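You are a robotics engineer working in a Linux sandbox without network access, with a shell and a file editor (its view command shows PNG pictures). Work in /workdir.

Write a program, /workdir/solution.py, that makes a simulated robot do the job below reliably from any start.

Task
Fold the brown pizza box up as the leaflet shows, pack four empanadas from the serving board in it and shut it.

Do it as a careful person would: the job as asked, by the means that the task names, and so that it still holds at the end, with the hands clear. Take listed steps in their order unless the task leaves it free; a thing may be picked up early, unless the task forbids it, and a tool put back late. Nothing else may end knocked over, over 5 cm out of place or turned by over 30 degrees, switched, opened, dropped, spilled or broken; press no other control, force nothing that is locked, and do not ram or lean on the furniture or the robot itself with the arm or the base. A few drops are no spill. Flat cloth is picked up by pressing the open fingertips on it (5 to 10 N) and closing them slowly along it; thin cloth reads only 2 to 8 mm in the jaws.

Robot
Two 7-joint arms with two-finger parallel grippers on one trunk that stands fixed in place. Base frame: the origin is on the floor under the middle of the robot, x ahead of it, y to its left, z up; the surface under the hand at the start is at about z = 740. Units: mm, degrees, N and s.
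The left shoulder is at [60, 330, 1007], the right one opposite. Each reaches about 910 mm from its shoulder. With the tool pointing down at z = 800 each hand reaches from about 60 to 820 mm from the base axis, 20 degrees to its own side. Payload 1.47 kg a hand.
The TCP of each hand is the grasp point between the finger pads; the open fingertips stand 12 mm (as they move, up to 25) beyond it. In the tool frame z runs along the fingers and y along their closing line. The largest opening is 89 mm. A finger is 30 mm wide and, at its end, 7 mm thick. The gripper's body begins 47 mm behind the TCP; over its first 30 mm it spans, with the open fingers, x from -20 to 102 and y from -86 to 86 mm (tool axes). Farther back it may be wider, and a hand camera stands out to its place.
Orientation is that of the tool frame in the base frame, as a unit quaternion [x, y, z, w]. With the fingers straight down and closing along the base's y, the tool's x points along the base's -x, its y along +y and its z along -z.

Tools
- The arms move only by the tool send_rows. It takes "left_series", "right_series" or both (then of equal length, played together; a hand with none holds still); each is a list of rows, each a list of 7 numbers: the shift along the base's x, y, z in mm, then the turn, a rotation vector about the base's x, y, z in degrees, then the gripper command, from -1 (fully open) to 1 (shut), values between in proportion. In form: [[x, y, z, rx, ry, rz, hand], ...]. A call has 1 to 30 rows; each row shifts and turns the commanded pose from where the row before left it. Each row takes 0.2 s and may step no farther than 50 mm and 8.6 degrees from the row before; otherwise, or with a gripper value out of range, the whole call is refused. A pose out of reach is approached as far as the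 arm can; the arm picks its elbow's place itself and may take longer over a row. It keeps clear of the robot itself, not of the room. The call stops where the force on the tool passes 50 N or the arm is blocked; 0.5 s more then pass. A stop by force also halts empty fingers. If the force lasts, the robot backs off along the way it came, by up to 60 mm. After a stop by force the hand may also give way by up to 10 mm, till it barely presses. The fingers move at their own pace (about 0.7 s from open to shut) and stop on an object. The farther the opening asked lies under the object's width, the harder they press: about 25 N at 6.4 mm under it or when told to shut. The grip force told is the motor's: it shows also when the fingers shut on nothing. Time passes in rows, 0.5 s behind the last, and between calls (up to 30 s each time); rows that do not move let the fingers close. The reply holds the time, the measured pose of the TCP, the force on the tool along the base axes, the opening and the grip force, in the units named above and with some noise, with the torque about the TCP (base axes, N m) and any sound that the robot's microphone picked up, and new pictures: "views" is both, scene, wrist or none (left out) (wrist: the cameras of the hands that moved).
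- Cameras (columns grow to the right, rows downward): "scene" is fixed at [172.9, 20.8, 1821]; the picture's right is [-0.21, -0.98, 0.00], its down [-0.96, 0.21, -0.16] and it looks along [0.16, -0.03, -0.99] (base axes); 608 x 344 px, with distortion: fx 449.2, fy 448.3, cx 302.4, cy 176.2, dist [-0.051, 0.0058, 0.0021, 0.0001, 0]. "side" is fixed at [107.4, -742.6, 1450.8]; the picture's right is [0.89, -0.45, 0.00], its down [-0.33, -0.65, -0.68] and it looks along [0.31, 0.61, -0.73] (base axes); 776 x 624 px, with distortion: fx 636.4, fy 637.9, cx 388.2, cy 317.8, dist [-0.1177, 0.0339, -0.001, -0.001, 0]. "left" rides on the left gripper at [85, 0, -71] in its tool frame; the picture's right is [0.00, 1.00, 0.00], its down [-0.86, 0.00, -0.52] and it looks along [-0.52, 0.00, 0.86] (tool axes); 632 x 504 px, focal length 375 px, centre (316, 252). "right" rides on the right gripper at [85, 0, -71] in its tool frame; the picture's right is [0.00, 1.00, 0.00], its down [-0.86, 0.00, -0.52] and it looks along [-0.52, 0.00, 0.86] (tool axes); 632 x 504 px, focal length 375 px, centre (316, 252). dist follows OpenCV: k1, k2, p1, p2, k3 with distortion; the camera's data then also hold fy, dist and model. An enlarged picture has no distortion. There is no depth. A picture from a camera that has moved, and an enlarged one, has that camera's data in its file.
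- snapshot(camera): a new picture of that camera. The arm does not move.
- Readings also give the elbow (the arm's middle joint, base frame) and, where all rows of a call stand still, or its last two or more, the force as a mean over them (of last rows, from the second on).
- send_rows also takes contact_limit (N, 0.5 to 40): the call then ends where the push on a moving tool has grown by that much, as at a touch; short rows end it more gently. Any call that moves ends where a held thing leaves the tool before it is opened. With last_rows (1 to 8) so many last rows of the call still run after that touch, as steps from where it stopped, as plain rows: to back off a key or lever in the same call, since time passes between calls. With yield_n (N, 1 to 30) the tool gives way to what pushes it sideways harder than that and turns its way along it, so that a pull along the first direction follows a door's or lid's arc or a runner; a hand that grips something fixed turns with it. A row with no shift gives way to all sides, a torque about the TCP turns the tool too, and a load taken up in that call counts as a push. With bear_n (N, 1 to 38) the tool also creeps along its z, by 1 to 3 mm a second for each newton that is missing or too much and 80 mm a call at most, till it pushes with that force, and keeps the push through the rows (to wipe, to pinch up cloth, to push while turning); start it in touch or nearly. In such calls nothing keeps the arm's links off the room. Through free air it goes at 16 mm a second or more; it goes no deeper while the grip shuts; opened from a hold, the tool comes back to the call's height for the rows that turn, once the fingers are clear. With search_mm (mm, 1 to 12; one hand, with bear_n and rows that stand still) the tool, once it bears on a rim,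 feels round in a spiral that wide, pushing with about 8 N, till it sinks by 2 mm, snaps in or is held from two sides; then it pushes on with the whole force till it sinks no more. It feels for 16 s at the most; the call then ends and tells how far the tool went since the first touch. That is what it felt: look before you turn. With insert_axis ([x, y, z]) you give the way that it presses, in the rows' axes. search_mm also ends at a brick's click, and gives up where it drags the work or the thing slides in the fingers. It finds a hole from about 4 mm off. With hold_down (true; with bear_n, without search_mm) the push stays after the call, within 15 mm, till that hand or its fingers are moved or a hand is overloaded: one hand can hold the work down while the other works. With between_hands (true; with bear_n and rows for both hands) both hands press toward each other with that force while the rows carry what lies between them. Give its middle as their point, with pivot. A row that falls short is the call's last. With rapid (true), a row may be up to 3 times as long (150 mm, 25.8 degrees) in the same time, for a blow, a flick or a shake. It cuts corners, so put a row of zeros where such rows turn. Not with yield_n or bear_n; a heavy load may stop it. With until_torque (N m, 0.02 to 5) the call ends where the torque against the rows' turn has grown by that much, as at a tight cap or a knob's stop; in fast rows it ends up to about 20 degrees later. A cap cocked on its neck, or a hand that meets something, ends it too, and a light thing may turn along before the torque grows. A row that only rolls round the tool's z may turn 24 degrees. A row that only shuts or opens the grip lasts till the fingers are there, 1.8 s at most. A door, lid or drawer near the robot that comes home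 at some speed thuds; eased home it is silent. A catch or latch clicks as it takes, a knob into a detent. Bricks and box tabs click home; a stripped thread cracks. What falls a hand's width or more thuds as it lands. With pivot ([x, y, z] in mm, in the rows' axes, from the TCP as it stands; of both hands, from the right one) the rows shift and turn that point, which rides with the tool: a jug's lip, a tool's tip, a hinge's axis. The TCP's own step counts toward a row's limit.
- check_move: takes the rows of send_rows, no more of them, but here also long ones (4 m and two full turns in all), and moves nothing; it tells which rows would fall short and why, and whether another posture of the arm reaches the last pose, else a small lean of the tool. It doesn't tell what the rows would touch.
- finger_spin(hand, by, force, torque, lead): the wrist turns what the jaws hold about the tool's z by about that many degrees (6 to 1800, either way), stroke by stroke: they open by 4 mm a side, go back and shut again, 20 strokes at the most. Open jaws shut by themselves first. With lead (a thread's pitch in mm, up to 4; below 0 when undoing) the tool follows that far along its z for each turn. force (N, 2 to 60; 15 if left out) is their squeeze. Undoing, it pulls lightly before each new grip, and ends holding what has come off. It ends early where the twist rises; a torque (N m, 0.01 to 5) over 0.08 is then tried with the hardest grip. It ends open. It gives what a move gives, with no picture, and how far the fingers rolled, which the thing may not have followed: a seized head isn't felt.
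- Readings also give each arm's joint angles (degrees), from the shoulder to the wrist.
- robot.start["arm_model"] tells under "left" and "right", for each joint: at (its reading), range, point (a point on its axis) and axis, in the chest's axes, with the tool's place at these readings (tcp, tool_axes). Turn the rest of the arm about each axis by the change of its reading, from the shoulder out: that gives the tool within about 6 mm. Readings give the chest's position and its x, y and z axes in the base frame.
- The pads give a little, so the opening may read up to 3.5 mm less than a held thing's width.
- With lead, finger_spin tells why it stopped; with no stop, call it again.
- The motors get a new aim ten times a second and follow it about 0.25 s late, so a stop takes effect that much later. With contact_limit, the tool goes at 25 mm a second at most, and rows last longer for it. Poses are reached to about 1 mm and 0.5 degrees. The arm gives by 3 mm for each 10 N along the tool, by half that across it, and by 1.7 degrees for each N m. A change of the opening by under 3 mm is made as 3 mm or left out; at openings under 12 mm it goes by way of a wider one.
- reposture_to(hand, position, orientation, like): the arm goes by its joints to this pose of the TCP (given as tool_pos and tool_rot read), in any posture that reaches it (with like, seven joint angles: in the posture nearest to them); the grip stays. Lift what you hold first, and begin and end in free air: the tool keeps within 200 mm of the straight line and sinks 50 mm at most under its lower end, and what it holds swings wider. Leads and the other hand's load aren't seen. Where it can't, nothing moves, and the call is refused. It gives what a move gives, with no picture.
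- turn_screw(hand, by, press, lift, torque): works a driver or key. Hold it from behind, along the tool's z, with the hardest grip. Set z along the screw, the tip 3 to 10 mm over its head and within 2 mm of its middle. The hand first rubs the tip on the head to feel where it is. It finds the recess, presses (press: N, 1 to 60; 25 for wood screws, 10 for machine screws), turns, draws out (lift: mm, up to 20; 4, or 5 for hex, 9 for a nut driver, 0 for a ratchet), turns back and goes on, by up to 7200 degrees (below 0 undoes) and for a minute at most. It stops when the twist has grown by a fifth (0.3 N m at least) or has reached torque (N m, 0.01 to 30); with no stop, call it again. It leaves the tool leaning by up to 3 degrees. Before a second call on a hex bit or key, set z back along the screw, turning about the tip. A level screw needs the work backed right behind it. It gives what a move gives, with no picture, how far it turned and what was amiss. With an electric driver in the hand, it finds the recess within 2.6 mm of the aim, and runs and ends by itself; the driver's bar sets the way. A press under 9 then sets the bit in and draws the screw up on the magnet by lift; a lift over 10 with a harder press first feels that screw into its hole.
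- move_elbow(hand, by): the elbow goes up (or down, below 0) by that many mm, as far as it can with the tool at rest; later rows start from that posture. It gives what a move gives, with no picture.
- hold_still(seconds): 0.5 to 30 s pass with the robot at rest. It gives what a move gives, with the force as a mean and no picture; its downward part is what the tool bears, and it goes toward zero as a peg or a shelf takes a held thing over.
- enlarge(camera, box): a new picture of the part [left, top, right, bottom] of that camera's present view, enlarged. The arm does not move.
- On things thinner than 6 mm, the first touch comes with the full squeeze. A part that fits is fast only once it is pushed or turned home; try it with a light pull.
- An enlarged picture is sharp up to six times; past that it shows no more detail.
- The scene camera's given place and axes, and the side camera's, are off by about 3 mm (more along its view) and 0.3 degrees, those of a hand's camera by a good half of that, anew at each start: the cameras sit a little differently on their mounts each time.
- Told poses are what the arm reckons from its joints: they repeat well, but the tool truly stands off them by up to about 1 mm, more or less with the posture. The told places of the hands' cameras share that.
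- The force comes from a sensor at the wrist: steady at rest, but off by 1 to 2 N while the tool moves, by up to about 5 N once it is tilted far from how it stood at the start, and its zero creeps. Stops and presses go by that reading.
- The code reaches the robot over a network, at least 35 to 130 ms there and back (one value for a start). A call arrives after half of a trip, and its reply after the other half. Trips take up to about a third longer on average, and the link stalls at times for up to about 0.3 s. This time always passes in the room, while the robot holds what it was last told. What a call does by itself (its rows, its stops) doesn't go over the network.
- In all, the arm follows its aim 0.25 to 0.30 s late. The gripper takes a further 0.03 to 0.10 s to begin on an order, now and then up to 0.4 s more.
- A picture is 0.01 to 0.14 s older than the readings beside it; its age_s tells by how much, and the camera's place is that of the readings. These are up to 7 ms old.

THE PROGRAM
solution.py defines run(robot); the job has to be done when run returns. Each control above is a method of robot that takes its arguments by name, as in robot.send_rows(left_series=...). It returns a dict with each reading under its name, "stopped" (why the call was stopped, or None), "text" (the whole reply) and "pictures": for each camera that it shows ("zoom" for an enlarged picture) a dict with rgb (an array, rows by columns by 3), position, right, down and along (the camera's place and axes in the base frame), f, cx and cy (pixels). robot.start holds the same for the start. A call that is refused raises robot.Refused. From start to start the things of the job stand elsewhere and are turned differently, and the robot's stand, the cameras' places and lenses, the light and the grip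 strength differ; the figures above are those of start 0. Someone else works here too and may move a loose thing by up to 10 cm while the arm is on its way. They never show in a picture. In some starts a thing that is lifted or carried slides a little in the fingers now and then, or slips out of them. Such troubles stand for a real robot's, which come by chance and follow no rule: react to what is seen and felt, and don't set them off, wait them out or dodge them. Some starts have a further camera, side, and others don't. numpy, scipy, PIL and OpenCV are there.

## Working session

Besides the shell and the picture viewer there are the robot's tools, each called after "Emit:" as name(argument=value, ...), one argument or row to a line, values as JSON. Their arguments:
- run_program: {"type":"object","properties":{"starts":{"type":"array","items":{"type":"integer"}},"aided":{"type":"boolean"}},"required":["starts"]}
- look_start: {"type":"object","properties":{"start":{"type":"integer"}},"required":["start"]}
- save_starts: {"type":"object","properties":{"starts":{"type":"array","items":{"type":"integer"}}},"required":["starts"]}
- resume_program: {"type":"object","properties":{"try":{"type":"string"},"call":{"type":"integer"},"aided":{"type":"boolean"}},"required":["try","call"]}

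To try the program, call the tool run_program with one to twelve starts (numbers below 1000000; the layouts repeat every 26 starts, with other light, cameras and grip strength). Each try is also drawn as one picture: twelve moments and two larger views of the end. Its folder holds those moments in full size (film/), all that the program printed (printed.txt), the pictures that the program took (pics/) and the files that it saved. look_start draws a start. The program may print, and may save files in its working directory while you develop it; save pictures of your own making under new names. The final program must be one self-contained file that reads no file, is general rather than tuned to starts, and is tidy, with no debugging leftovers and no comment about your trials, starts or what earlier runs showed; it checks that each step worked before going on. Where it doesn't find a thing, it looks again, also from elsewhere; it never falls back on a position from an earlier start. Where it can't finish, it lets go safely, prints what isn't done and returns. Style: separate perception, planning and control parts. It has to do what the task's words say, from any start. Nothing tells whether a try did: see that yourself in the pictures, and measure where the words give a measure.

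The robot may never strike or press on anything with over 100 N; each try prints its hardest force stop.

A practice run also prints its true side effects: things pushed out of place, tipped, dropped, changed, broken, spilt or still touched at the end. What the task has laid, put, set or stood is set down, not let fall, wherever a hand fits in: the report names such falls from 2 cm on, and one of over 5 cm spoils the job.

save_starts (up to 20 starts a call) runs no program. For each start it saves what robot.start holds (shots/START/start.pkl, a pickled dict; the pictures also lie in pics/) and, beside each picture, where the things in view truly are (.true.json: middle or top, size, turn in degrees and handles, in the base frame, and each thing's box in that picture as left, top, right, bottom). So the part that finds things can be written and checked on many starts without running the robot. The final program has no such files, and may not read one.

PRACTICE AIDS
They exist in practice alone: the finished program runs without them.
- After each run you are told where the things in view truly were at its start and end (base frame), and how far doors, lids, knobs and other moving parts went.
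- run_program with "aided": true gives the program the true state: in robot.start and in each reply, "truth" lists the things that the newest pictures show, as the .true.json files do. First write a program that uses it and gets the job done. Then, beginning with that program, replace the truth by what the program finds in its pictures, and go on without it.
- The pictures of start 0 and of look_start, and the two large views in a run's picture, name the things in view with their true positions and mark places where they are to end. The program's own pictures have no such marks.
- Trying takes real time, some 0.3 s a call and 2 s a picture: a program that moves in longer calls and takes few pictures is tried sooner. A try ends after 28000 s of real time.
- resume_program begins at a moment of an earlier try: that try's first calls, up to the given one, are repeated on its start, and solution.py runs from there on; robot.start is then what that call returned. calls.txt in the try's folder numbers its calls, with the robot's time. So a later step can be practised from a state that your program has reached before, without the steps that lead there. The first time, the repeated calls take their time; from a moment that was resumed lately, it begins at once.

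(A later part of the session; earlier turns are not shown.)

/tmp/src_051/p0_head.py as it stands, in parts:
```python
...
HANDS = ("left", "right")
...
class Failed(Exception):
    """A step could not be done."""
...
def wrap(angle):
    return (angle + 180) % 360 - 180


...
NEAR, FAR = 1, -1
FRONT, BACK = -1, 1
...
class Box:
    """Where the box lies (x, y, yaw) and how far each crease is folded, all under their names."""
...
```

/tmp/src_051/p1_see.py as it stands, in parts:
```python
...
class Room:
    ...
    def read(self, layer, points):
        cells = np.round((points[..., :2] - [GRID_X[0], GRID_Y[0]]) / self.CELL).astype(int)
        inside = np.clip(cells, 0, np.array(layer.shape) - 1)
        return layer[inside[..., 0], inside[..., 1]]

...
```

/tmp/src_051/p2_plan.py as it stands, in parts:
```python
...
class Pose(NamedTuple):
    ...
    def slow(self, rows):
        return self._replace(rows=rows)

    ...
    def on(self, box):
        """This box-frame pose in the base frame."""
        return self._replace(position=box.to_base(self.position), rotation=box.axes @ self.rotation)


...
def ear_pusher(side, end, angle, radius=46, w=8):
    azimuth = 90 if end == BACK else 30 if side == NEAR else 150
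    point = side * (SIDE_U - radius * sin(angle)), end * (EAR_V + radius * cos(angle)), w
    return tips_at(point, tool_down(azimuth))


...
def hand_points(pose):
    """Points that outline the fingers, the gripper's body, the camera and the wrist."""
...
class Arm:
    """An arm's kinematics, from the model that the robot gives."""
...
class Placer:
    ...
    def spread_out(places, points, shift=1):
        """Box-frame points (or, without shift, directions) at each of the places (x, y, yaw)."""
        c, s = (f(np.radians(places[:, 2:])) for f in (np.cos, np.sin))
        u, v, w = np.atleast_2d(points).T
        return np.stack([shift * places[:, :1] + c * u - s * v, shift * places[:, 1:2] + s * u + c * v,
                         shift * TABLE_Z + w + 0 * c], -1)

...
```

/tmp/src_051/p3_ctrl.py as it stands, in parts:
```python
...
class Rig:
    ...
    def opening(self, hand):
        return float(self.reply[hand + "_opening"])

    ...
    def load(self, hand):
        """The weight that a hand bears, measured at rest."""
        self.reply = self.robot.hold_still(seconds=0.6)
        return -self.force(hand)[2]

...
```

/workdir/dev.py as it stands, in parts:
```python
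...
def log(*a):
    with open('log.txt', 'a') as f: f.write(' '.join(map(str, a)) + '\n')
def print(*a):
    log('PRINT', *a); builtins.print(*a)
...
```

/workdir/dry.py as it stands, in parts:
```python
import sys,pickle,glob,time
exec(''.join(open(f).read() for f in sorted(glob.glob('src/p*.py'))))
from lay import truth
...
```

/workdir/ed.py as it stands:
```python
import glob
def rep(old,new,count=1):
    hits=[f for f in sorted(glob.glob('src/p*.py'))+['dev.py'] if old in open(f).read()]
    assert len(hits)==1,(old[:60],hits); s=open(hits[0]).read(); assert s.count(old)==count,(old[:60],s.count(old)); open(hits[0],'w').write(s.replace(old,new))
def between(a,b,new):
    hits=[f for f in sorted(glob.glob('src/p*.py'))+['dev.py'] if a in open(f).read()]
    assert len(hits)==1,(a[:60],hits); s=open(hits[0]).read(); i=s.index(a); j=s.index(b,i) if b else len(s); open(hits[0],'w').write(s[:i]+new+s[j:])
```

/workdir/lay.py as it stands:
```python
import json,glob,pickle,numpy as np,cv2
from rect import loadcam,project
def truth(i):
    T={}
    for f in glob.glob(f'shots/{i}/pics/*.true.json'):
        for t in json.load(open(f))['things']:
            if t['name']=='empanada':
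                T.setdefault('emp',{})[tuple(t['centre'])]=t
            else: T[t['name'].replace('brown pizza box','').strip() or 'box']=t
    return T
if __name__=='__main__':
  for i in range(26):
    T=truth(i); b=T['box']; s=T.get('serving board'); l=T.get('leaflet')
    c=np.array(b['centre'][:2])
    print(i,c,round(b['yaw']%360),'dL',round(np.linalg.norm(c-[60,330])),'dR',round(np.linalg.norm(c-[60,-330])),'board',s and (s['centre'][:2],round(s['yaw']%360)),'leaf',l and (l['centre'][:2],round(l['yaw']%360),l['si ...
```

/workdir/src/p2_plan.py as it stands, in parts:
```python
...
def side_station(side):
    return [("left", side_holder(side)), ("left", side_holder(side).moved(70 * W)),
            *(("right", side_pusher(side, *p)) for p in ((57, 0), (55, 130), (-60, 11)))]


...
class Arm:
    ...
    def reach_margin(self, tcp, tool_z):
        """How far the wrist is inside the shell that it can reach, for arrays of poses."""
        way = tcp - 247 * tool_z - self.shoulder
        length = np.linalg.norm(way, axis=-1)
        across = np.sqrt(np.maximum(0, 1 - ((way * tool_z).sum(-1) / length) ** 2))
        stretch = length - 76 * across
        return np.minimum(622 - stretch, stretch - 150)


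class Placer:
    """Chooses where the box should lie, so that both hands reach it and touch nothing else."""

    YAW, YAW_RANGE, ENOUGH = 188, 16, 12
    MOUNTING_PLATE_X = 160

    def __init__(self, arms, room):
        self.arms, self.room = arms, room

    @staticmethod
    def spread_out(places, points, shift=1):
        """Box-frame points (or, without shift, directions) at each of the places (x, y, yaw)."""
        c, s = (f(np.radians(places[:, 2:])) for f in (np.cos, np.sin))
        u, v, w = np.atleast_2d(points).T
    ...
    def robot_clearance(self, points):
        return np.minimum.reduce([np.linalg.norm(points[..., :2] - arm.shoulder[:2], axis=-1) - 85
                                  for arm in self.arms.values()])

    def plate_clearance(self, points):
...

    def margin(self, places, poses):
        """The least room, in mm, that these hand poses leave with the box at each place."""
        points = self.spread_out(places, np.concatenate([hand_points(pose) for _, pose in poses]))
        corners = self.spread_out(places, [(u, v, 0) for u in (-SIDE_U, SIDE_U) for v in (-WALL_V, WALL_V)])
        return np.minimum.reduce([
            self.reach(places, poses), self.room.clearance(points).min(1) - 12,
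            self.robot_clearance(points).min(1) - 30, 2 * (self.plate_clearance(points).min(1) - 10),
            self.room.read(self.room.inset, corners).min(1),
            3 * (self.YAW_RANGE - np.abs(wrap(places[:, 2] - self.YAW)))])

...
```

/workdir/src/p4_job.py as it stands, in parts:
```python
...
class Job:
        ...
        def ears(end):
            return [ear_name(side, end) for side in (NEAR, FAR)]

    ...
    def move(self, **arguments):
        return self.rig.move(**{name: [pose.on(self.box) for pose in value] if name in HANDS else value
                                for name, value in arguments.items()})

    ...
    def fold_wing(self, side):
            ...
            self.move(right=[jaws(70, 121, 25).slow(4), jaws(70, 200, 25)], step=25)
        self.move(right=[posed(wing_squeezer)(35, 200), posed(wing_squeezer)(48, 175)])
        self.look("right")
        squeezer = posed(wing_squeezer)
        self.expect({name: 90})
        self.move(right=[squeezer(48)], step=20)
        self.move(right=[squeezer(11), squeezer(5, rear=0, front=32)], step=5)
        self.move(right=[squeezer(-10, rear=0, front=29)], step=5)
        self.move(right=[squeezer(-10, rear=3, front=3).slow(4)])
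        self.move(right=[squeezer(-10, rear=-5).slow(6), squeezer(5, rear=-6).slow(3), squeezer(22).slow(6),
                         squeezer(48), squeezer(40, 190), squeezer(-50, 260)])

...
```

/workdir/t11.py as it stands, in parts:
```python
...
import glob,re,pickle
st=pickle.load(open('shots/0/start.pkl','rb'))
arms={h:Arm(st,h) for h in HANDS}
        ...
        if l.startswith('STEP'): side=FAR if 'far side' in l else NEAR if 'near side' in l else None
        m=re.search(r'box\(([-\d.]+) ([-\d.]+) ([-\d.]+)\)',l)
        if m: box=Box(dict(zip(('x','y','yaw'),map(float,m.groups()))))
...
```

```bash
cd /workdir && grep -h "^G" runs/048_start7/log.txt runs/048_start2/log.txt | cut -c1-900; echo; for r in runs/044_* runs/045_*; do echo $r; grep -h "^G" $r/log.txt | cut -c1-420; done
```

```text
G (45.4, 42.7) 46.0/0.6>44.5/4.4 45.6/1.5>44.5/6.2 46.0/0.7>43.7/3.0 45.6/0.2>43.7/5.2 45.2/0.5>42.2/23.5 46.0/0.3>43.3/3.9 45.6/0.3>42.9/4.4 45.6/0.4>43.7/2.2 45.6/0.1>43.7/2.2 45.6/0.0>43.7/2.6 45.2/0.2>43.7/2.6 45.6/0.6>43.7/2.4 45.2/0.0>43.7/2.7 45.2/0.7>43.7/2.9 45.6/0.5>43.7/2.5 45.2/0.1>43.3/3.8 44.8/0.2>43.7/3.4 45.2/0.0>43.3/3.6 45.2/0.1>43.7/3.4 45.2/0.6>43.7/2.4 45.2/0.1>43.7/2.7 45.2/0.6>43.7/2.7 45.2/0.3>43.7/2.6 45.2/0.2>43.7/2.7 45.2/0.6>43.7/2.8 45.6/0.4>43.7/2.8 45.6/0.5>43.7/2.1 45.2/0.1>43.7/2.4 45.2/0.4>43.7/2.9 45.2/0.1>44.1/3.1
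G (45.4, 42.7) 46.0/1.2>44.5/5.1 45.6/0.9>44.5/6.3 46.0/0.5>44.5/5.5 45.6/1.4>44.1/5.8 46.0/0.3>44.5/4.6 46.0/1.2>44.8/4.9 46.0/1.0>43.7/1.6 45.2/0.6>43.7/4.0 45.2/0.2>43.3/13.9L 46.0/0.0>41.4/17.0 44.8/0.1>42.9/1.6
G (45.4, 42.7) 46.0/0.9>44.5/4.6 45.6/1.3>44.1/5.5 46.0/0.5>44.5/4.4 45.6/1.1>44.1/5.9 46.0/0.4>44.5/4.2 45.6/0.7>44.5/5.9 46.0/0.5>44.5/7.6 46.0/0.1>44.5/4.2 45.6/1.0>44.1/5.7 46.0/0.5>44.5/5.6 46.0/1.2>44.8/4.0 45.6/0.7>44.5/5.9 46.0/1.0>44.5/6.3 46.0/0.1>44.5/4.6 45.6/1.9>44.5/6.2 46.0/0.1>44.5/4.2 45.6/0.7>44.5/5.5 46.0/1.1>44.5/4.3 46.0/1.6>44.8/5.8 45.6/1.0>44.5/5.6 43.3/19.1>44.8/4.3 45.6/0.4>44.1/6.3 45.6/0.1>44.1/4.9 46.0/1.7>44.5/4.7 45.6/0.7>44.1/5.5 45.6/0.1>44.1/5.5 45.6/0.2>43.7/0.7L 45.2/0.4>43.3/1.4
G (45.0, 42.7) 45.6/1.4>44.5/3.7 46.0/2.0>44.8/5.7 44.8/0.1L>43.3/2.7 44.8/0.3>43.3/2.4
G (45.4, 42.7) 45.6/1.5>44.1/5.0 46.0/0.6>44.1/5.1 46.0/0.4>44.1/5.3 46.0/0.9>44.3/5.4 46.0/0.6>44.1/5.1 46.0/0.7>44.3/5.4 46.0/2.3>44.3/6.3 45.6/1.1>44.3/5.1 46.0/1.4>44.3/5.6 43.3/20.3>44.1/4.4 45.6/0.1>44.1/0.1 45.1/0.0>43.3/2.6 45.1/0.5>43.3/2.0
G (45.4, 42.7) 46.0/1.0>44.1/4.9 46.0/0.7>44.1/4.7 46.0/0.5>44.3/5.1 46.0/0.3>44.1/5.4 46.0/1.2>44.3/5.4 46.0/0.1>44.3/4.5 45.6/0.5>44.1/5.7 46.0/0.6>44.3/5.3 44.7/13.9>44.3/4.4 46.0/0.4>39.9/18.5 45.1/0.0>42.8/1.0
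G (45.4, 42.7) 46.0/0.6>44.3/4.5 46.0/1.0>44.3/5.1 45.6/0.8>44.3/4.3 45.6/1.0>44.3/4.1 45.6/0.7>44.3/3.9 45.6/1.7>44.3/5.0 45.6/1.0>44.1/5.6 46.0/0.8>44.3/5.8 46.0/0.4>44.3/4.8 46.0/0.3>44.3/5.0 46.0/0.9>44.3/4.9 46.0/0.4>44.1/4.8 46.0/0.3>44.3/5.2 46.0/1.1>44.1/5.4 46.0/0.1>44.1/5.3 46.0/0.1>44.3/5.0 46.0/0.7>44.1/5.2 46.0/0.8>44.3/5.1 45.6/0.6>44.3/3.6 45.6/1.6>44.7/4.3 45.6/0.8>44.1/5.8 46.0/0.6>44.3/5.4 46.0/0.7>44.1/4.9 45.6/0.1L>42.8/0.3
G (45.4, 43.2) 46.0/1.1>44.3/3.6 45.6/1.3>44.3/4.3 45.6/1.1>44.3/4.5 45.6/1.4>44.3/4.0 45.6/1.1>44.3/4.1 45.6/1.1>44.3/4.6 46.0/0.7>43.7/0.1L

runs/044_start10
G (48.6, 45.4) 0 46.1/0.9
G (48.6, 45.4) 1 45.6/2.1
G (48.6, 45.4) 2 46.1/0.9
G (48.6, 45.4) 3 46.1/0.4 (up 46.1/0.2 w0.6)
G (48.6, 45.4) 4 45.6/1.4
G (48.6, 45.4) 5 46.1/0.4
G (48.6, 45.4) 6 46.1/0.7
G (48.6, 45.4) 7 45.6/1.7 (up 45.6/1.1 w1.0)
G (48.6, 45.4) 8 46.1/0.3
G (48.6, 45.4) 9 46.1/1.1
G (48.6, 45.4) 10 45.6/1.5
G (48.6, 45.4) 11 46.1/0.9 (up 46.1/1.5 w0.9)
G (48.6, 45.4) 12 46.1/0.9
G (48.6, 45.4) 13 45.6/1.4
G (48.6, 45.4) 14 46.1/1.1
G (48.6, 45.4) 15 46.1/0.8 (up 46.1/0.3 w1.1)
G (48.2, 45.0) 0 45.6/0.1L
G (48.2, 45.0) 1 45.1/1.9
G (48.2, 45.0) 2 45.6/0.9
G (48.2, 45.0) 3 45.1/1.7 (up 45.1/1.7 w1.2)
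G (48.2, 45.0) 4 45.6/0.6
G (48.2, 45.0) 5 45.1/2.2
G (48.2, 45.0) 6 45.6/0.6
G (48.2, 45.0) 7 45.1/1.5 (up 45.1/1.6 w0.8)
G (48.2, 45.0) 8 45.6/1.2
G (48.2, 45.0) 9 45.1/1.7
G (48.2, 45.0) 10 45.6/1.0
G (48.2, 45.0) 11 45.1/1.4 (up 45.1/2.1 w1.1)
G (48.2, 45.0) 12 44.8/0.4L
G (48.2, 45.0) 13 45.1/0.9
G (48.2, 45.0) 14 45.1/0.1
G (48.2, 45.0) 15 45.1/0.6 (up 45.1/0.1 w-0.4)
G (47.8, 44.6) 0 45.1/2.0
G (47.8, 44.6) 1 45.1/2.1
G (47.8, 44.6) 2 44.8/0.1L
G (47.8, 44.6) 3 44.8/0.2 (up 44.8/0.1 w0.3)
G (47.8, 44.6) 4 44.8/0.0
G (47.8, 44.6) 5 44.8/0.1
G (47.8, 44.6) 6 44.8/0.1
G (47.8, 44.6) 7 44.8/0.1 (up 44.8/0.1 w0.0)
G (47.8, 44.6) 8 44.8/0.3
G (47.8, 44.6) 9 44.8/0.0
G (47.8, 44.6) 10 44.8/0.0
G (47.8, 44.6) 11 44.8/0.1 (up 44.8/0.1 w-0.2)
G (47.8, 44.6) 12 44.8/0.0
G (47.8, 44.6) 13 44.8/0.0
G (47.8, 44.6) 14 44.8/0.1
G (47.8, 44.6) 15 44.8/0.1 (up 44.8/0.0 w0.1)
G (50.5, 44.6) 0 45.1/1.6L
G (50.5, 44.6) 1 44.8/0.3L
G (50.5, 44.6) 2 45.1/0.4
G (50.5, 44.6) 3 45.1/0.2 (up 44.8/0.1 w0.2)
G (50.5, 44.6) 4 44.8/1.3
G (50.5, 44.6) 5 45.1/0.5
G (50.5, 44.6) 6 45.1/0.9
G (50.5, 44.6) 7 44.8/1.3 (up 44.8/1.2 w1.4)
G (50.5, 44.6) 8 44.8/1.0
G (50.5, 44.6) 9 45.1/0.3
G (50.5, 44.6) 10 45.1/0.1
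G (50.5, 44.6) 11 44.8/1.1 (up 44.8/1.2 w1.0)
G (50.5, 44.6) 12 44.8/0.6
G (50.5, 44.6) 13 45.1/0.5
G (50.5, 44.6) 14 45.1/0.0
G (50.5, 44.6) 15 44.8/1.3 (up 44.8/1.3 w0.9)
runs/044_start2
G (48.6, 45.4) 0 45.6/1.1
G (48.6, 45.4) 1 46.0/0.2
G (48.6, 45.4) 2 46.0/0.0
G (48.6, 45.4) 3 45.6/1.3 (up 45.6/1.6 w1.0)
G (48.6, 45.4) 4 46.0/0.7
G (48.6, 45.4) 5 46.0/0.6
G (48.6, 45.4) 6 45.6/2.2
G (48.6, 45.4) 7 46.0/1.0 (up 46.0/0.4 w0.9)
G (48.6, 45.4) 8 46.0/1.0
G (48.6, 45.4) 9 46.0/0.2
G (48.6, 45.4) 10 45.6/1.3
G (48.6, 45.4) 11 46.0/0.7 (up 46.0/0.2 w0.8)
G (48.6, 45.4) 12 46.0/0.7
G (48.6, 45.4) 13 45.6/1.0
G (48.6, 45.4) 14 46.0/1.0
G (48.6, 45.4) 15 46.0/0.8 (up 45.6/0.5 w0.0)
G (48.2, 45.0) 0 45.6/0.0L
G (48.2, 45.0) 1 45.6/0.1
G (48.2, 45.0) 2 45.6/0.0
G (48.2, 45.0) 3 45.6/0.1 (up 45.6/0.2 w0.1)
G (48.2, 45.0) 4 45.1/1.8
G (48.2, 45.0) 5 45.6/0.8
G (48.2, 45.0) 6 45.1/1.5
G (48.2, 45.0) 7 45.6/0.9 (up 45.1/0.0 w0.1)
G (48.2, 45.0) 8 45.6/0.0
G (48.2, 45.0) 9 45.1/1.5
G (48.2, 45.0) 10 45.1/1.5
G (48.2, 45.0) 11 45.6/0.9 (up 45.1/0.3 w-0.5)
G (48.2, 45.0) 12 45.6/0.4
G (48.2, 45.0) 13 45.6/0.0
G (48.2, 45.0) 14 45.6/0.0
G (48.2, 45.0) 15 45.6/0.1 (up 45.6/0.0 w-0.1)
G (47.8, 44.6) 0 45.6/2.0
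G (47.8, 44.6) 1 45.1/2.2
G (47.8, 44.6) 2 46.4/0.0L
G (47.8, 44.6) 3 44.3/0.6 (up 44.3/0.8 w0.8)
G (47.8, 44.6) 4 44.7/0.2
G (47.8, 44.6) 5 44.7/0.3
G (47.8, 44.6) 6 44.7/0.7
G (47.8, 44.6) 7 44.7/0.4 (up 44.7/0.0 w0.0)
G (47.8, 44.6) 8 45.1/0.6
G (47.8, 44.6) 9 44.7/1.2
G (47.8, 44.6) 10 44.7/0.5
G (47.8, 44.6) 11 45.1/0.4 (up 44.7/0.2 w0.4)
G (47.8, 44.6) 12 45.1/0.5
G (47.8, 44.6) 13 44.7/1.0
G (47.8, 44.6) 14 44.7/0.8
G (47.8, 44.6) 15 45.1/0.7 (up 44.7/0.1 w-0.1)
G (50.5, 44.6) 0 45.6/0.9
G (50.5, 44.6) 1 45.1/1.7
G (50.5, 44.6) 2 44.3/0.0L
G (50.5, 44.6) 3 44.3/0.1 (up 44.3/0.3 w0.1)
G (50.5, 44.6) 4 44.7/0.1
G (50.5, 44.6) 5 44.7/0.1
G (50.5, 44.6) 6 44.7/0.1
G (50.5, 44.6) 7 44.7/0.1 (up 44.7/0.3 w-0.7)
G (50.5, 44.6) 8 45.1/0.8
G (50.5, 44.6) 9 44.7/1.6
G (50.5, 44.6) 10 45.1/0.8
G (50.5, 44.6) 11 45.1/0.4 (up 44.7/0.0 w0.2)
G (50.5, 44.6) 12 44.7/1.1
G (50.5, 44.6) 13 45.1/1.3
G (50.5, 44.6) 14 45.1/0.7
G (50.5, 44.6) 15 44.7/1.5 (up 44.7/0.8 w0.8)
runs/044_start7
G (48.6, 45.4) 0 46.0/0.7
G (48.6, 45.4) 1 46.0/0.7
G (48.6, 45.4) 2 46.0/0.7
G (48.6, 45.4) 3 45.6/1.5 (up 45.6/1.3 w1.1)
G (48.6, 45.4) 4 46.0/1.1
G (48.6, 45.4) 5 46.0/0.4
G (48.6, 45.4) 6 45.6/0.9
G (48.6, 45.4) 7 46.0/1.2 (up 46.0/0.7 w1.1)
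G (48.6, 45.4) 8 45.6/1.7
G (48.6, 45.4) 9 46.0/0.5
G (48.6, 45.4) 10 46.0/0.7
G (48.6, 45.4) 11 45.6/1.1 (up 45.6/1.2 w1.0)
G (48.6, 45.4) 12 46.0/0.6
G (48.6, 45.4) 13 46.0/0.1
G (48.6, 45.4) 14 45.6/1.1
G (48.6, 45.4) 15 46.0/0.8 (up 46.0/0.6 w0.9)
G (48.2, 45.0) 0 44.8/0.0L
G (48.2, 45.0) 1 45.2/0.9
G (48.2, 45.0) 2 45.2/0.3
G (48.2, 45.0) 3 45.2/0.4 (up 45.2/0.8 w-1.1)
G (48.2, 45.0) 4 45.2/0.4L
G (48.2, 45.0) 5 45.2/0.6
G (48.2, 45.0) 6 45.6/0.7
G (48.2, 45.0) 7 45.2/1.2 (up 44.8/0.8 w-0.8)
G (48.2, 45.0) 8 45.6/0.1
G (48.2, 45.0) 9 45.6/0.8
G (48.2, 45.0) 10 45.2/0.5
G (48.2, 45.0) 11 45.2/0.6 (up 45.2/0.3 w-0.4)
G (48.2, 45.0) 12 45.6/0.2
G (48.2, 45.0) 13 45.6/0.1
G (48.2, 45.0) 14 45.2/1.2
G (48.2, 45.0) 15 45.2/1.0 (up 44.8/0.4 w-0.3)
G (47.8, 44.6) 0 44.5/0.1L
G (47.8, 44.6) 1 44.8/0.4
G (47.8, 44.6) 2 45.2/0.4
G (47.8, 44.6) 3 45.2/0.4 (up 45.2/0.7 w-0.9)
G (47.8, 44.6) 4 47.1/0.0L
G (47.8, 44.6) 5 44.8/1.1
G (47.8, 44.6) 6 45.2/0.5
G (47.8, 44.6) 7 45.2/0.7 (up 44.8/0.0 w0.6)
G (47.8, 44.6) 8 44.8/0.9
G (47.8, 44.6) 9 45.2/0.9
G (47.8, 44.6) 10 45.2/0.5
G (47.8, 44.6) 11 44.8/1.7 (up 44.5/0.8 w-1.8)
G (47.8, 44.6) 12 45.2/0.3
G (47.8, 44.6) 13 44.8/1.7
G (47.8, 44.6) 14 45.2/1.0
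G (47.8, 44.6) 15 45.6/0.4 (up 45.2/0.6 w0.3)
G (50.5, 44.6) 0 44.8/0.0L
G (50.5, 44.6) 1 44.8/0.2
G (50.5, 44.6) 2 44.8/0.3
G (50.5, 44.6) 3 44.8/0.1 (up 44.8/0.0 w0.0)
G (50.5, 44.6) 4 44.8/1.3
G (50.5, 44.6) 5 45.2/1.1
G (50.5, 44.6) 6 45.2/0.5
G (50.5, 44.6) 7 44.8/1.7 (up 44.5/1.3 w-0.3)
G (50.5, 44.6) 8 44.5/0.2L
G (50.5, 44.6) 9 44.8/0.5
G (50.5, 44.6) 10 44.8/0.9
G (50.5, 44.6) 11 45.2/0.1 (up 44.8/0.9 w-0.2)
G (50.5, 44.6) 12 44.8/1.0
G (50.5, 44.6) 13 45.2/0.8
G (50.5, 44.6) 14 45.2/0.1
G (50.5, 44.6) 15 45.2/0.4 (up 45.2/0.0 w0.3)
runs/045_start0
runs/045_start12
runs/045_start13
runs/045_start17
runs/045_start18
runs/045_start2
G ('one', 43.5) 0 44.7/3.3^44.7/3.0
G ('one', 43.5) 1 44.7/3.8^44.7/2.8
G ('one', 43.5) 2 44.7/2.9^44.7/3.3
G ('one', 43.5) 3 44.7/2.8^44.7/2.7
G ('one', 43.5) 4 52.7/0.0^44.1/0.5L
G ('one', 43.5) 5 43.7/1.7^43.7/2.0
G ('one', 43.5) 6 44.1/1.2^44.1/1.0
G ('one', 43.5) 7 43.7/1.0L^43.7/0.9
G ('one', 43.5) 8 44.1/0.9^44.1/1.1
G ('one', 43.5) 9 43.7/1.4^43.7/1.0
G ('one', 43.5) 10 44.1/1.3^44.1/1.4
G ('one', 43.5) 11 44.3/0.6^44.3/0.9
G ('one', 43.5) 12 44.1/1.4^44.1/0.9
G ('one', 43.5) 13 44.1/0.9^44.1/0.6
G ('one', 43.5) 14 43.7/2.0^43.7/1.4
G ('one', 43.5) 15 44.1/0.7^44.1/1.0
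G ('one', 43.5) 16 44.1/1.0^44.1/0.8
G ('one', 43.5) 17 43.7/1.3^43.7/1.6
G ('one', 44.3) 0 45.1/3.5L^44.7/3.1
G ('one', 44.3) 1 44.3/3.0^44.3/3.7
G ('one', 44.3) 2 45.1/2.2^45.1/1.8
G ('one', 44.3) 3 45.1/2.2^45.1/2.4
G ('one', 44.3) 4 44.7/2.3^44.7/2.2
G ('one', 44.3) 5 44.3/2.9^44.3/3.0
G ('one', 44.3) 6 45.1/2.0^45.1/2.7
G ('one', 44.3) 7 45.1/2.4^45.1/2.2
G ('one', 44.3) 8 44.7/3.1^44.7/2.8
G ('one', 44.3) 9 44.7/2.9^44.7/2.5
G ('one', 44.3) 10 44.3/4.0^44.3/3.8
G ('one', 44.3) 11 45.1/2.3^45.1/2.4
G ('one', 44.3) 12 45.1/2.3^45.1/2.7
G ('one', 44.3) 13 45.1/2.1^45.1/2.7
G ('one', 44.3) 14 44.7/3.1^44.7/2.6
G ('one', 44.3) 15 44.7/3.4^44.7/3.6
G ('one', 44.3) 16 45.1/1.7^45.1/2.1
G ('one', 44.3) 17 45.1/2.4^45.1/2.0
G ('moving', 43.5) 0 44.7/3.7^44.7/3.1
G ('moving', 43.5) 1 44.7/3.4^44.7/3.1
G ('moving', 43.5) 2 44.7/3.4^44.7/2.4
G ('moving', 43.5) 3 44.7/3.0^44.7/3.1
G ('moving', 43.5) 4 44.7/2.9^44.7/3.3
G ('moving', 43.5) 5 44.7/3.0^44.7/2.9
G ('moving', 43.5) 6 43.7/0.2L^43.7/1.1
G ('moving', 43.5) 7 43.7/0.1^44.1/0.9
G ('moving', 43.5) 8 44.1/0.2^44.1/0.7
G ('moving', 43.5) 9 43.7/1.1^43.7/1.3
G ('moving', 43.5) 10 43.7/0.7^43.7/0.7
G ('moving', 43.5) 11 44.1/0.2^44.1/1.0
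G ('moving', 43.5) 12 43.7/1.5^43.7/1.3
G ('moving', 43.5) 13 43.7/0.1^43.7/0.6
G ('moving', 43.5) 14 44.1/0.3^44.1/0.6
G ('moving', 43.5) 15 43.7/1.4^43.7/1.0
G ('moving', 43.5) 16 44.1/0.7^43.7/0.6
G ('moving', 43.5) 17 44.1/0.4^44.1/0.9
G ('again', 43.5) 0 44.7/3.3>44.7/3.5>44.7/3.8>44.7/3.3
G ('again', 43.5) 1 44.7/3.3>44.7/2.8>44.7/2.6>44.7/2.9
G ('again', 43.5) 2 44.7/2.3>44.7/3.2>44.7/2.8>44.7/2.7
G ('again', 43.5) 3 44.7/2.9>44.7/3.1>44.7/2.8>44.7/2.8
G ('again', 43.5) 4 44.7/3.2>44.7/2.6>44.7/3.0>44.7/3.4
G ('again', 43.5) 5 43.7/0.2L>44.1/0.4>44.1/1.4>44.1/1.4
G ('again', 43.5) 6 44.1/0.7>44.1/0.3>44.1/0.4>44.1/0.3
G ('again', 43.5) 7 43.7/1.0>43.7/1.4>43.7/1.3>43.7/1.5
G ('again', 43.5) 8 44.1/0.7>44.1/0.9>44.1/0.6>44.1/0.4
G ('again', 43.5) 9 44.1/0.4>44.1/0.7>44.1/0.4>44.1/0.3
G ('again', 43.5) 10 43.7/0.8>43.7/1.2>43.7/1.1>43.7/1.3
G ('again', 43.5) 11 44.1/0.4>44.1/1.0>44.1/0.6>44.1/1.1
G ('again', 43.5) 12 44.1/1.1>44.1/0.1>44.1/0.3>44.1/0.5
G ('again', 43.5) 13 43.7/1.2>43.7/1.1>43.7/1.2>43.7/1.7
G ('again', 43.5) 14 44.1/0.9>44.1/0.9>44.1/0.9>44.1/1.2
G ('again', 43.5) 15 44.1/0.0>44.1/0.7>44.1/0.9>44.1/0.0
G ('again', 43.5) 16 43.7/2.1>43.7/1.3>43.7/1.1>43.7/1.0
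G ('again', 43.5) 17 44.1/0.7>44.1/1.0>44.1/1.2>44.1/0.8
runs/045_start24
runs/045_start25
runs/045_start7
G ('one', 43.5) 0 44.8/3.1^44.8/2.7
G ('one', 43.5) 1 44.5/4.5^44.5/4.5
G ('one', 43.5) 2 44.8/4.0^44.8/3.7
G ('one', 43.5) 3 44.8/3.9^44.8/2.8
G ('one', 43.5) 4 44.8/4.3^44.8/5.0
G ('one', 43.5) 5 44.8/3.5^44.8/3.5
G ('one', 43.5) 6 44.8/4.5^44.8/4.0
G ('one', 43.5) 7 44.8/3.5^44.8/3.4
G ('one', 43.5) 8 44.8/3.1^44.8/2.8
G ('one', 43.5) 9 44.5/3.9^44.8/4.3
G ('one', 43.5) 10 44.8/3.3^44.8/3.8
G ('one', 43.5) 11 44.8/3.6^44.1/0.7L
G ('one', 43.5) 12 44.1/0.9L^44.1/1.5
G ('one', 43.5) 13 44.1/0.2^44.1/0.6
G ('one', 43.5) 14 44.1/1.5^44.1/1.7
G ('one', 43.5) 15 44.1/1.0^44.1/1.1
G ('one', 43.5) 16 44.1/2.0^44.1/1.8
G ('one', 43.5) 17 44.1/1.2^44.1/0.9
G ('one', 44.3) 0 45.2/2.4^45.2/3.0
G ('one', 44.3) 1 45.2/2.5^45.2/2.9
G ('one', 44.3) 2 45.2/2.0^45.2/2.8
G ('one', 44.3) 3 45.2/2.8^45.2/2.4
G ('one', 44.3) 4 45.2/2.7^45.2/2.5
G ('one', 44.3) 5 45.2/2.9^44.8/2.8
G ('one', 44.3) 6 45.2/3.0^45.2/2.8
G ('one', 44.3) 7 45.2/2.5^45.2/2.5
G ('one', 44.3) 8 45.2/3.3^44.8/3.4
G ('one', 44.3) 9 45.2/2.7^45.2/2.4
G ('one', 44.3) 10 45.2/3.3^44.8/2.6
G ('one', 44.3) 11 45.2/2.7^45.2/2.8
G ('one', 44.3) 12 45.2/3.0^45.2/3.2
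G ('one', 44.3) 13 45.2/2.8^45.2/2.9
G ('one', 44.3) 14 45.2/2.9^45.2/3.2
G ('one', 44.3) 15 45.2/3.3^45.2/3.0
G ('one', 44.3) 16 45.2/2.3^45.2/2.4
G ('one', 44.3) 17 45.2/3.1^45.2/3.0
G ('moving', 43.5) 0 44.5/4.5^44.5/4.2
G ('moving', 43.5) 1 44.8/3.9^44.8/3.4
G ('moving', 43.5) 2 44.8/3.3^44.8/2.7
G ('moving', 43.5) 3 44.8/4.1^44.8/4.5
G ('moving', 43.5) 4 44.8/3.9^44.8/3.4
G ('moving', 43.5) 5 44.8/5.1^44.8/4.5
G ('moving', 43.5) 6 44.8/3.4^44.8/3.1
G ('moving', 43.5) 7 44.8/3.1^44.8/3.0
G ('moving', 43.5) 8 44.8/4.2^44.8/4.5
G ('moving', 43.5) 9 44.8/2.9^44.8/3.7
G ('moving', 43.5) 10 44.8/3.1^44.8/3.2
G ('moving', 43.5) 11 44.5/4.1^44.5/4.0
G ('moving', 43.5) 12 44.8/3.2^44.8/3.2
G ('moving', 43.5) 13 44.8/3.3^44.8/3.1
G ('moving', 43.5) 14 44.8/3.9^44.8/4.2
G ('moving', 43.5) 15 44.8/2.9^44.8/3.2
G ('moving', 43.5) 16 44.8/3.6^44.8/3.1
G ('moving', 43.5) 17 44.8/4.5^44.8/4.3
G ('again', 43.5) 0 44.5/3.6>44.5/4.2>44.5/4.4>44.5/4.1
G ('again', 43.5) 1 44.8/3.8>44.8/3.7>44.8/3.4>44.8/3.9
G ('again', 43.5) 2 44.1/10.2>43.7/0.6L>43.7/1.2>43.7/1.1
G ('again', 43.5) 3 44.1/0.5>44.1/0.6>44.1/1.1>44.1/0.7
G ('again', 43.5) 4 44.1/0.6>44.1/0.5>44.1/0.1>44.1/0.0
G ('again', 43.5) 5 44.1/0.2>44.1/0.3>44.1/0.6>44.1/0.5
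G ('again', 43.5) 6 43.7/1.2>43.7/1.5>43.7/1.5>43.7/0.7
G ('again', 43.5) 7 43.7/0.2>44.1/0.1>44.1/0.7>44.1/0.3
G ('again', 43.5) 8 44.1/0.5>44.1/0.4>44.1/0.2>44.1/0.4
G ('again', 43.5) 9 44.1/0.5>44.1/0.0>44.1/0.9>44.1/0.5
G ('again', 43.5) 10 43.7/1.1>43.7/1.4>43.7/1.0>43.7/1.3
G ('again', 43.5) 11 44.1/0.6>44.1/0.7>44.1/0.3>44.1/0.8
G ('again', 43.5) 12 44.1/0.4>44.1/0.5>44.1/0.2>44.1/0.9
G ('again', 43.5) 13 44.1/0.1>44.1/0.3>44.1/0.4>44.1/0.7
G ('again', 43.5) 14 43.7/1.1>43.7/1.1>43.7/0.9>43.7/1.4
G ('again', 43.5) 15 44.1/0.6>44.1/0.4>44.1/0.5>44.1/0.8
G ('again', 43.5) 16 44.1/0.5>44.1/0.8>44.1/1.3>44.1/0.3
G ('again', 43.5) 17 44.1/0.9>44.1/0.2>44.1/0.4>44.1/0.1
```

```bash
cd /workdir && for r in runs/051_* runs/048_start{19,20,21,22,23,29,31,32,35}; do echo -n "$r: "; grep -E "grip<pick_up|grip<pack|grip<take|load<" $r/log.txt | sed -E 's/.* (load|grip)[^|]*\|l \[[^]]*\] F\[[^]]*\] o([0-9.]+)( g[0-9.]+)?( z[-0-9.]+)?.*(STOP)?.*/\2\3\4/' | tr '\n' ',' | cut -c1-330; echo; done
```

```text
runs/051_start52: 62.0 z0.00,45.6 g1.3,44.0 g5.1,62.0 z0.20,46.0,40.0,42.4 z-0.10,42.4 z-0.10,62.0 z0.00,45.2,42.4 g1.2,42.4 z-0.90,42.4 z-0.80,62.0 z0.20,45.6,44.0 g5.3,62.0 z0.20,45.6,43.6 g5.0,

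runs/051_start53: 61.5 z-0.40,46.1 g1.3,44.1 g5.0,61.5 z-0.20,46.1 g1.2,44.1 g4.6,61.5 z-0.40,46.1,44.1 g4.7,62.3 z-0.10,45.5,44.1 g4.8,

runs/051_start54: 62.0 z-0.10,45.5,44.0 g5.5,61.5 z-0.10,46.0,44.5 g5.5,62.0 z0.10,45.5 g1.6,44.5 g5.8,62.0 z0.10,46.0,44.5 g4.8,

runs/051_start56: 61.9 z-0.10,46.1,44.4 g3.3,61.9 z-0.10,45.6 g1.2,43.9 g4.4,62.4 z0.10,45.6 g1.3,43.9 g5.0,61.9 z0.00,45.6,43.9 g4.8,

runs/051_start59: 61.9 z0.20,46.1 g1.2,44.3 g4.6,61.6 z0.20,46.1,44.3 g5.0,42.1 z0.20,61.9 z0.70,45.7 g1.6,43.9 g5.5,62.3 z0.00,46.1 g1.3,44.3 g5.7,61.9 z0.60,46.1,44.3 g5.1,

runs/051_start60: 62.4 z0.20,46.0,44.5 g3.8,61.6 z0.40,46.0,44.7 g4.0,61.6 z0.30,46.0,44.7 g3.8,61.9 z0.20,45.5 g1.5,44.5 g4.3,

runs/051_start62: 61.6 z-0.50,46.1,43.9 g4.5,61.6 z-0.50,46.1,44.5 g3.4,62.5 z-0.50,45.5,44.5 g3.8,61.9 z-0.40,45.5 g1.7,44.5 g3.8,

runs/051_start63: 61.6 z0.50,46.0,44.8 g4.5,61.6 z0.70,46.0,44.4 g5.3,61.6 z0.60,46.0,44.4 g5.7,42.4 z0.10,62.4 z0.40,45.6 g1.5,44.0 g5.8,62.4 z0.20,45.6 g1.2,44.4 g5.1,

runs/051_start64: 62.1 z-0.20,46.0,44.9 g4.1,62.1 z-0.60,45.5,44.4 g4.3,62.1 z-0.30,45.5 g2.0,44.4 g3.7,42.3 z-0.10,61.6 z0.20,46.0,44.9 g3.5,62.1 z-0.40,46.0,44.9 g3.3,

runs/051_start65: 62.0 z-0.50,46.0,38.8 g14.9,43.2 z-0.70,62.4 z-0.50,45.2,42.4,42.4 z-0.60,62.4 z-0.40,45.2,42.4,42.4 z-0.40,62.0 z-0.50,45.2,42.0,42.0 z-0.60,62.0 z-0.30,45.2,42.4,42.0 z-0.60,62.4 z-0.40,45.2,42.4,42.4 z-0.60,

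runs/051_start76: 61.6 z0.40,46.1,44.5 g4.6,61.6 z0.20,46.1,44.0 g5.1,61.6 z0.20,46.1 g1.2,44.0 g4.9,41.9 z0.00,62.1 z0.60,46.1,44.0 g4.7,61.6 z0.20,46.1,44.0 g5.2,

runs/051_start77: 
runs/048_start19: 62.2 z0.10,62.2 z0.40,61.4 z0.50,61.4 z0.20,

runs/048_start20: 61.6 z-0.40,

runs/048_start21: 62.5 z0.20,62.5 z0.20,62.5 z0.00,62.5 z0.00,

runs/048_start22: 62.1 z0.00,62.1 z0.10,62.1 z0.10,61.5 z0.00,

runs/048_start23: 62.5 z0.60,62.0 z0.60,61.5 z0.60,62.0 z0.40,

runs/048_start29: 62.1 z-0.80,61.5 z-0.90,62.3 z-0.90,61.5 z-0.50,

runs/048_start31: 61.6 z-0.10,61.6 z-0.20,62.4 z0.10,61.6 z-0.10,62.1 z0.40,

runs/048_start32: 62.5 z0.30,62.5 z0.30,62.5 z0.70,62.0 z0.30,

runs/048_start35: 61.5 z-0.20,62.5 z-0.10,62.5 z-0.40,62.5 z-0.20,
```

```bash
cd /workdir && cat > t15.py <<'E'
import pickle,glob,re
exec(''.join(open(f).read() for f in sorted(glob.glob('src/p*.py'))))
start=pickle.load(open('shots/0/start.pkl','rb')); arms={h:Arm(start,h) for h in HANDS}
rows=[]
for f in sorted(glob.glob('runs/04[5-9]*/log.txt')+glob.glob('runs/05*/log.txt')):
    t=open(f).read()
    m=re.search(r'STEP folding the front ears(.*?)(STEP|$)',t,re.S)
    if not m: continue
    s=m.group(1); i=s.find('hold<fold_ears')
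    b=re.findall(r'box\(([-\d.]+) ([-\d.]+) ([-\d.]+)\)',s[:i])
    if not b: continue
    x,y,yaw=map(float,b[-1]); box=Box(dict(x=x,y=y,yaw=yaw))
    p=ear_pusher(NEAR,FRONT,-78,58,150).on(box); P=hand_points(p)
    d=np.linalg.norm(P[:,:2]-arms['right'].shoulder[:2],axis=1).min()
    rows.append((round(d),round(P[:,0].min()),f.split('/')[1],x,y,yaw,np.round(p.position[:2]),'REFUSED' in s,'Trouble' in s))
for r in sorted(rows,key=lambda r:r[0])[:14]: print(*r)
print(arms['right'].points[:3])
E
python3 t15.py; grep -h REFUSED runs/05*/log.txt runs/048*/log.txt | cut -c1-250 | sort | uniq -c | sort -rn | head
```

```text
118 102 051_start56 387.1 -228.7 185.3 [ 201. -155.] False False
120 35 051_start77 315.8 -225.0 180.4 [ 137. -136.] True True
122 53 048_start51 337.1 -210.9 183.5 [ 154. -132.] True True
127 105 051_start52 391.6 -208.3 188.3 [ 202. -145.] False False
129 162 046_start11 448.0 -224.0 197.6 [ 251. -192.] False False
129 89 046_start16 376.2 -178.8 192.4 [ 183. -129.] False False
129 148 051_start63 434.3 -217.2 195.8 [ 238. -179.] False False
132 47 046_start25 328.3 -214.1 180.2 [ 150. -124.] False True
133 96 051_start62 380.0 -212.7 183.8 [ 196. -134.] False False
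136 154 048_start22 440.1 -206.1 197.3 [ 243. -173.] False False
137 93 048_start32 378.8 -191.0 187.6 [ 190. -125.] False False
138 93 046_start6 379.6 -191.1 187.5 [ 191. -125.] False False
139 107 046_start1 391.1 -212.0 183.8 [ 207. -134.] False False
140 93 048_start29 379.2 -189.1 187.4 [ 191. -123.] False False
[[  60.032   -329.976   1006.8    ]
 [  60.032   -329.976   1006.8    ]
 [  97.02956 -323.8612  1297.4    ]]
      5 REFUSED reposture_to travel<fold_ears<HOOK it found no way there; nothing moved
      5 REFUSED reposture_to reposture<travel<fold_ears it found no way there; nothing moved
      2 REFUSED reposture_to reposture<travel<survey it found no way there; nothing moved
```

```bash
cd /workdir && (time python3 dry.py 4 12 19 23 25 > /tmp/dry_old.txt) 2>&1 | grep real; cut -c1-330 /tmp/dry_old.txt; nproc
```

```text
real	0m43.065s
4 foot 713 t=731 309 far si>(450,-170,200) front>(390,-220,184) packin>(380,-200,188) {'joint': (-10, 'near side up'), 'armsJ': (103, 'far side up'), 'arms': (122, 'shutting box')} 
12 foot 752 t=728 309 far si>(460,-140,180) front>(470,-140,188) lid>(470,-110,180) {'joint': (7, 'back ears in'), 'arms': (122, 'shutting box')} 
19 foot 751 t=695 294 near s>(460,-190,200) lid>(470,-120,180) {'joint': (-2, 'near side up'), 'reach': (-17, 'packing empanada 4'), 'arms': (122, 'shutting box')} 
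23 foot 706 t=697 294 near s>(470,-210,200) lid>(440,-150,184) {'joint': (2, 'near side up'), 'arms': (122, 'shutting box')} 
25 foot 565 t=835 354 far si>(330,-240,180) near s>(420,-230,176) [near side -22] back e>(390,-330,200) front>(370,-230,184) front>(360,-230,176) lid>(360,-210,188) {'joint': (-6, 'back ears in'), 'reach': (-21, 'near side up'), 'arms': (122, 'shutting box')} 
2
```

```bash
cd /workdir && cat > /tmp/e1.py <<'E'
from ed import *
rep('''        return np.minimum(622 - stretch, stretch - 150)
''','''        return np.minimum(622 - stretch, stretch - 150)

    def twist_margin(self, tcp, tool_x):
        """By how many degrees the last joint stays off its ends, which it meets as the camera faces the shoulder."""
        way = self.shoulder - tcp
        angle = np.arctan2(way[..., 1], way[..., 0]) - np.arctan2(tool_x[..., 1], tool_x[..., 0])
        return np.abs(wrap(np.degrees(angle))) - (180 - self.high[6])
''')
rep('''    MOUNTING_PLATE_X = 160
''','''    MOUNTING_PLATE_X, TRUNK_X = 160, 50
''')
rep('''        return np.minimum.reduce([np.linalg.norm(points[..., :2] - arm.shoulder[:2], axis=-1) - 85
                                  for arm in self.arms.values()])
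''','''        shoulders = [np.linalg.norm(points[..., :2] - arm.shoulder[:2], axis=-1) - 85 for arm in self.arms.values()]
        return np.minimum.reduce([*shoulders, points[..., 0] - self.TRUNK_X])
''')
rep('''    def margin(self, places, poses):
''','''    def twist(self, places, poses):
        return np.minimum.reduce([self.arms[hand].twist_margin(
            self.spread_out(places, pose.position), self.spread_out(places, pose.rotation[:, 0], 0))[:, 0]
            for hand, pose in poses if pose.rotation[2, 2] < -0.9])

    def margin(self, places, poses):
''')
rep('''            self.room.read(self.room.inset, corners).min(1),
''','''            self.room.read(self.room.inset, corners).min(1), 4 * (self.twist(places, poses) - 2),
''')
rep('''for p in ((57, 0), (55, 130), (-60, 11)))]''','''for p in ((57, 0), (55, 130), (0, 36), (-60, 11)))]''')
rep('''        self.move(right=[squeezer(-10, rear=3, front=3).slow(4)])
''','''        if self.rig.opening("right") < 34:
            self.move(right=[squeezer(-10, rear=3, front=3).slow(4)])
        if self.rig.opening("right") > 15:
            self.move(right=[squeezer(-10, front=46).slow(5), squeezer(48, front=46)], step=8)
            raise Failed("the wing stands on edge between the jaws")
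''')
E
PYTHONPATH=. python3 /tmp/e1.py && grep -n "def wrap" -A3 src/p0_head.py && (python3 dry.py $(seq 0 12) > /tmp/dry_a.txt & python3 dry.py $(seq 13 25) > /tmp/dry_b.txt; wait); cat /tmp/dry_a.txt /tmp/dry_b.txt | sed -e "s/'arms': (12[0-9], 'shutting box')//" | cut -c1-300
```

```text
37:def wrap(angle):
38-    return (angle + 180) % 360 - 180
39-
40-
0 foot 605 t=745 315 far si>(380,-150,176) back e>(420,-90,192) front>(390,-190,188) {'joint': (4, 'near side up'), } 
1 foot 667 t=730 309 near s>(450,-180,184) back e>(430,-210,200) lid>(390,-190,188) {'joint': (5, 'back ears in'), } 
2 foot 666 t=697 294 near s>(430,-100,188) lid>(370,-150,196) {'joint': (5, 'back ears in'), } 
3 foot 602 t=780 330 far si>(360,-160,176) near s>(420,-110,188) back e>(410,-290,200) front>(380,-200,188) {'joint': (1, 'slide back ears'), } 
4 foot 713 t=765 324 far si>(450,-210,200) near s>(470,-170,184) front>(390,-220,184) packin>(380,-200,188) {'joint': (7, 'back ears in'), 'armsJ': (104, 'far side up'), } 
5 foot 727 t=675 285 far si>(450,-110,184) {'joint': (7, 'back ears in'), } 
6 foot 658 t=745 315 far si>(390,-160,176) back e>(420,-300,196) front>(390,-190,188) {'joint': (3, 'near side up'), } 
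7 foot 642 t=715 300 far si>(380,-30,196) front>(380,-200,188) {'joint': (6, 'back ears in'), 'q5sing': (10, 'back ears in'), 'armsJ': (96, 'far side up'), } 
8 foot 703 t=730 309 near s>(440,-160,184) back e>(460,-180,192) lid>(390,-190,188) {'joint': (7, 'back ears in'), } 
9 foot 687 t=695 294 back e>(450,-150,188) lid>(390,-190,188) {'joint': (3, 'near side up'), } 
10 foot 641 t=801 339 far si>(370,-210,188) near s>(450,-190,176) back e>(410,-320,196) front>(390,-230,184) packin>(380,-200,188) {'joint': (2, 'slide back ears'), } 
11 foot 656 t=743 315 far si>(380,-200,188) near s>(460,-190,184) front>(380,-200,188) {'joint': (4, 'back ears in'), } 
12 foot 752 t=728 309 far si>(460,-140,180) front>(470,-140,188) lid>(470,-110,180) {'joint': (7, 'back ears in'), } 
13 foot 618 t=733 309 far si>(410,-160,176) back e>(440,-170,200) lid>(380,-170,192) {'joint': (6, 'near side up'), } 
14 foot 740 t=694 294 far si>(450,-140,184) lid>(470,-110,180) {'joint': (5, 'back ears in'), } 
15 foot 685 t=696 294 near s>(450,-150,184) lid>(390,-190,188) {'joint': (4, 'back ears in'), } 
16 foot 686 t=742 315 far si>(430,-160,184) back e>(460,-140,180) front>(390,-190,188) {'joint': (6, 'near side up'), } 
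17 foot 698 t=697 294 far si>(430,-70,192) lid>(470,-110,180) {'armsJ': (107, 'far side up'), } 
18 foot 767 t=673 285 far si>(450,-120,184) {'joint': (3, 'slide far side'), } 
19 foot 751 t=727 309 near s>(460,-170,180) front>(410,-200,184) packin>(410,-170,184) {'joint': (4, 'back ears in'), 'reach': (-17, 'packing empanada 4'), } 
20 foot 657 t=780 330 far si>(380,-170,176) near s>(440,-170,184) back e>(400,-330,196) front>(390,-190,188) {'joint': (3, 'slide back ears'), } 
21 foot 693 t=698 294 back e>(450,-110,180) lid>(370,-180,192) {} 
22 foot 709 t=696 294 back e>(440,-210,200) lid>(390,-190,188) {'joint': (5, 'near side up'), } 
23 foot 706 t=728 309 near s>(460,-190,184) front>(420,-200,184) packin>(430,-160,184) {'joint': (4, 'back ears in'), } 
24 foot 846 t=731 309 far si>(510,-140,180) front>(530,-140,200) [front 0] [front 0] lid>(510,-100,176) {'reach': (-9, 'front ears in'), } 
25 foot 565 t=834 354 far si>(340,-240,176) near s>(420,-230,176) [near side -22] back e>(400,-330,196) front>(370,-230,184) front>(360,-230,176) lid>(360,-210,188) {'joint': (-1, 'near side up'), 'reach': (-21, 'near side up'), } 
```

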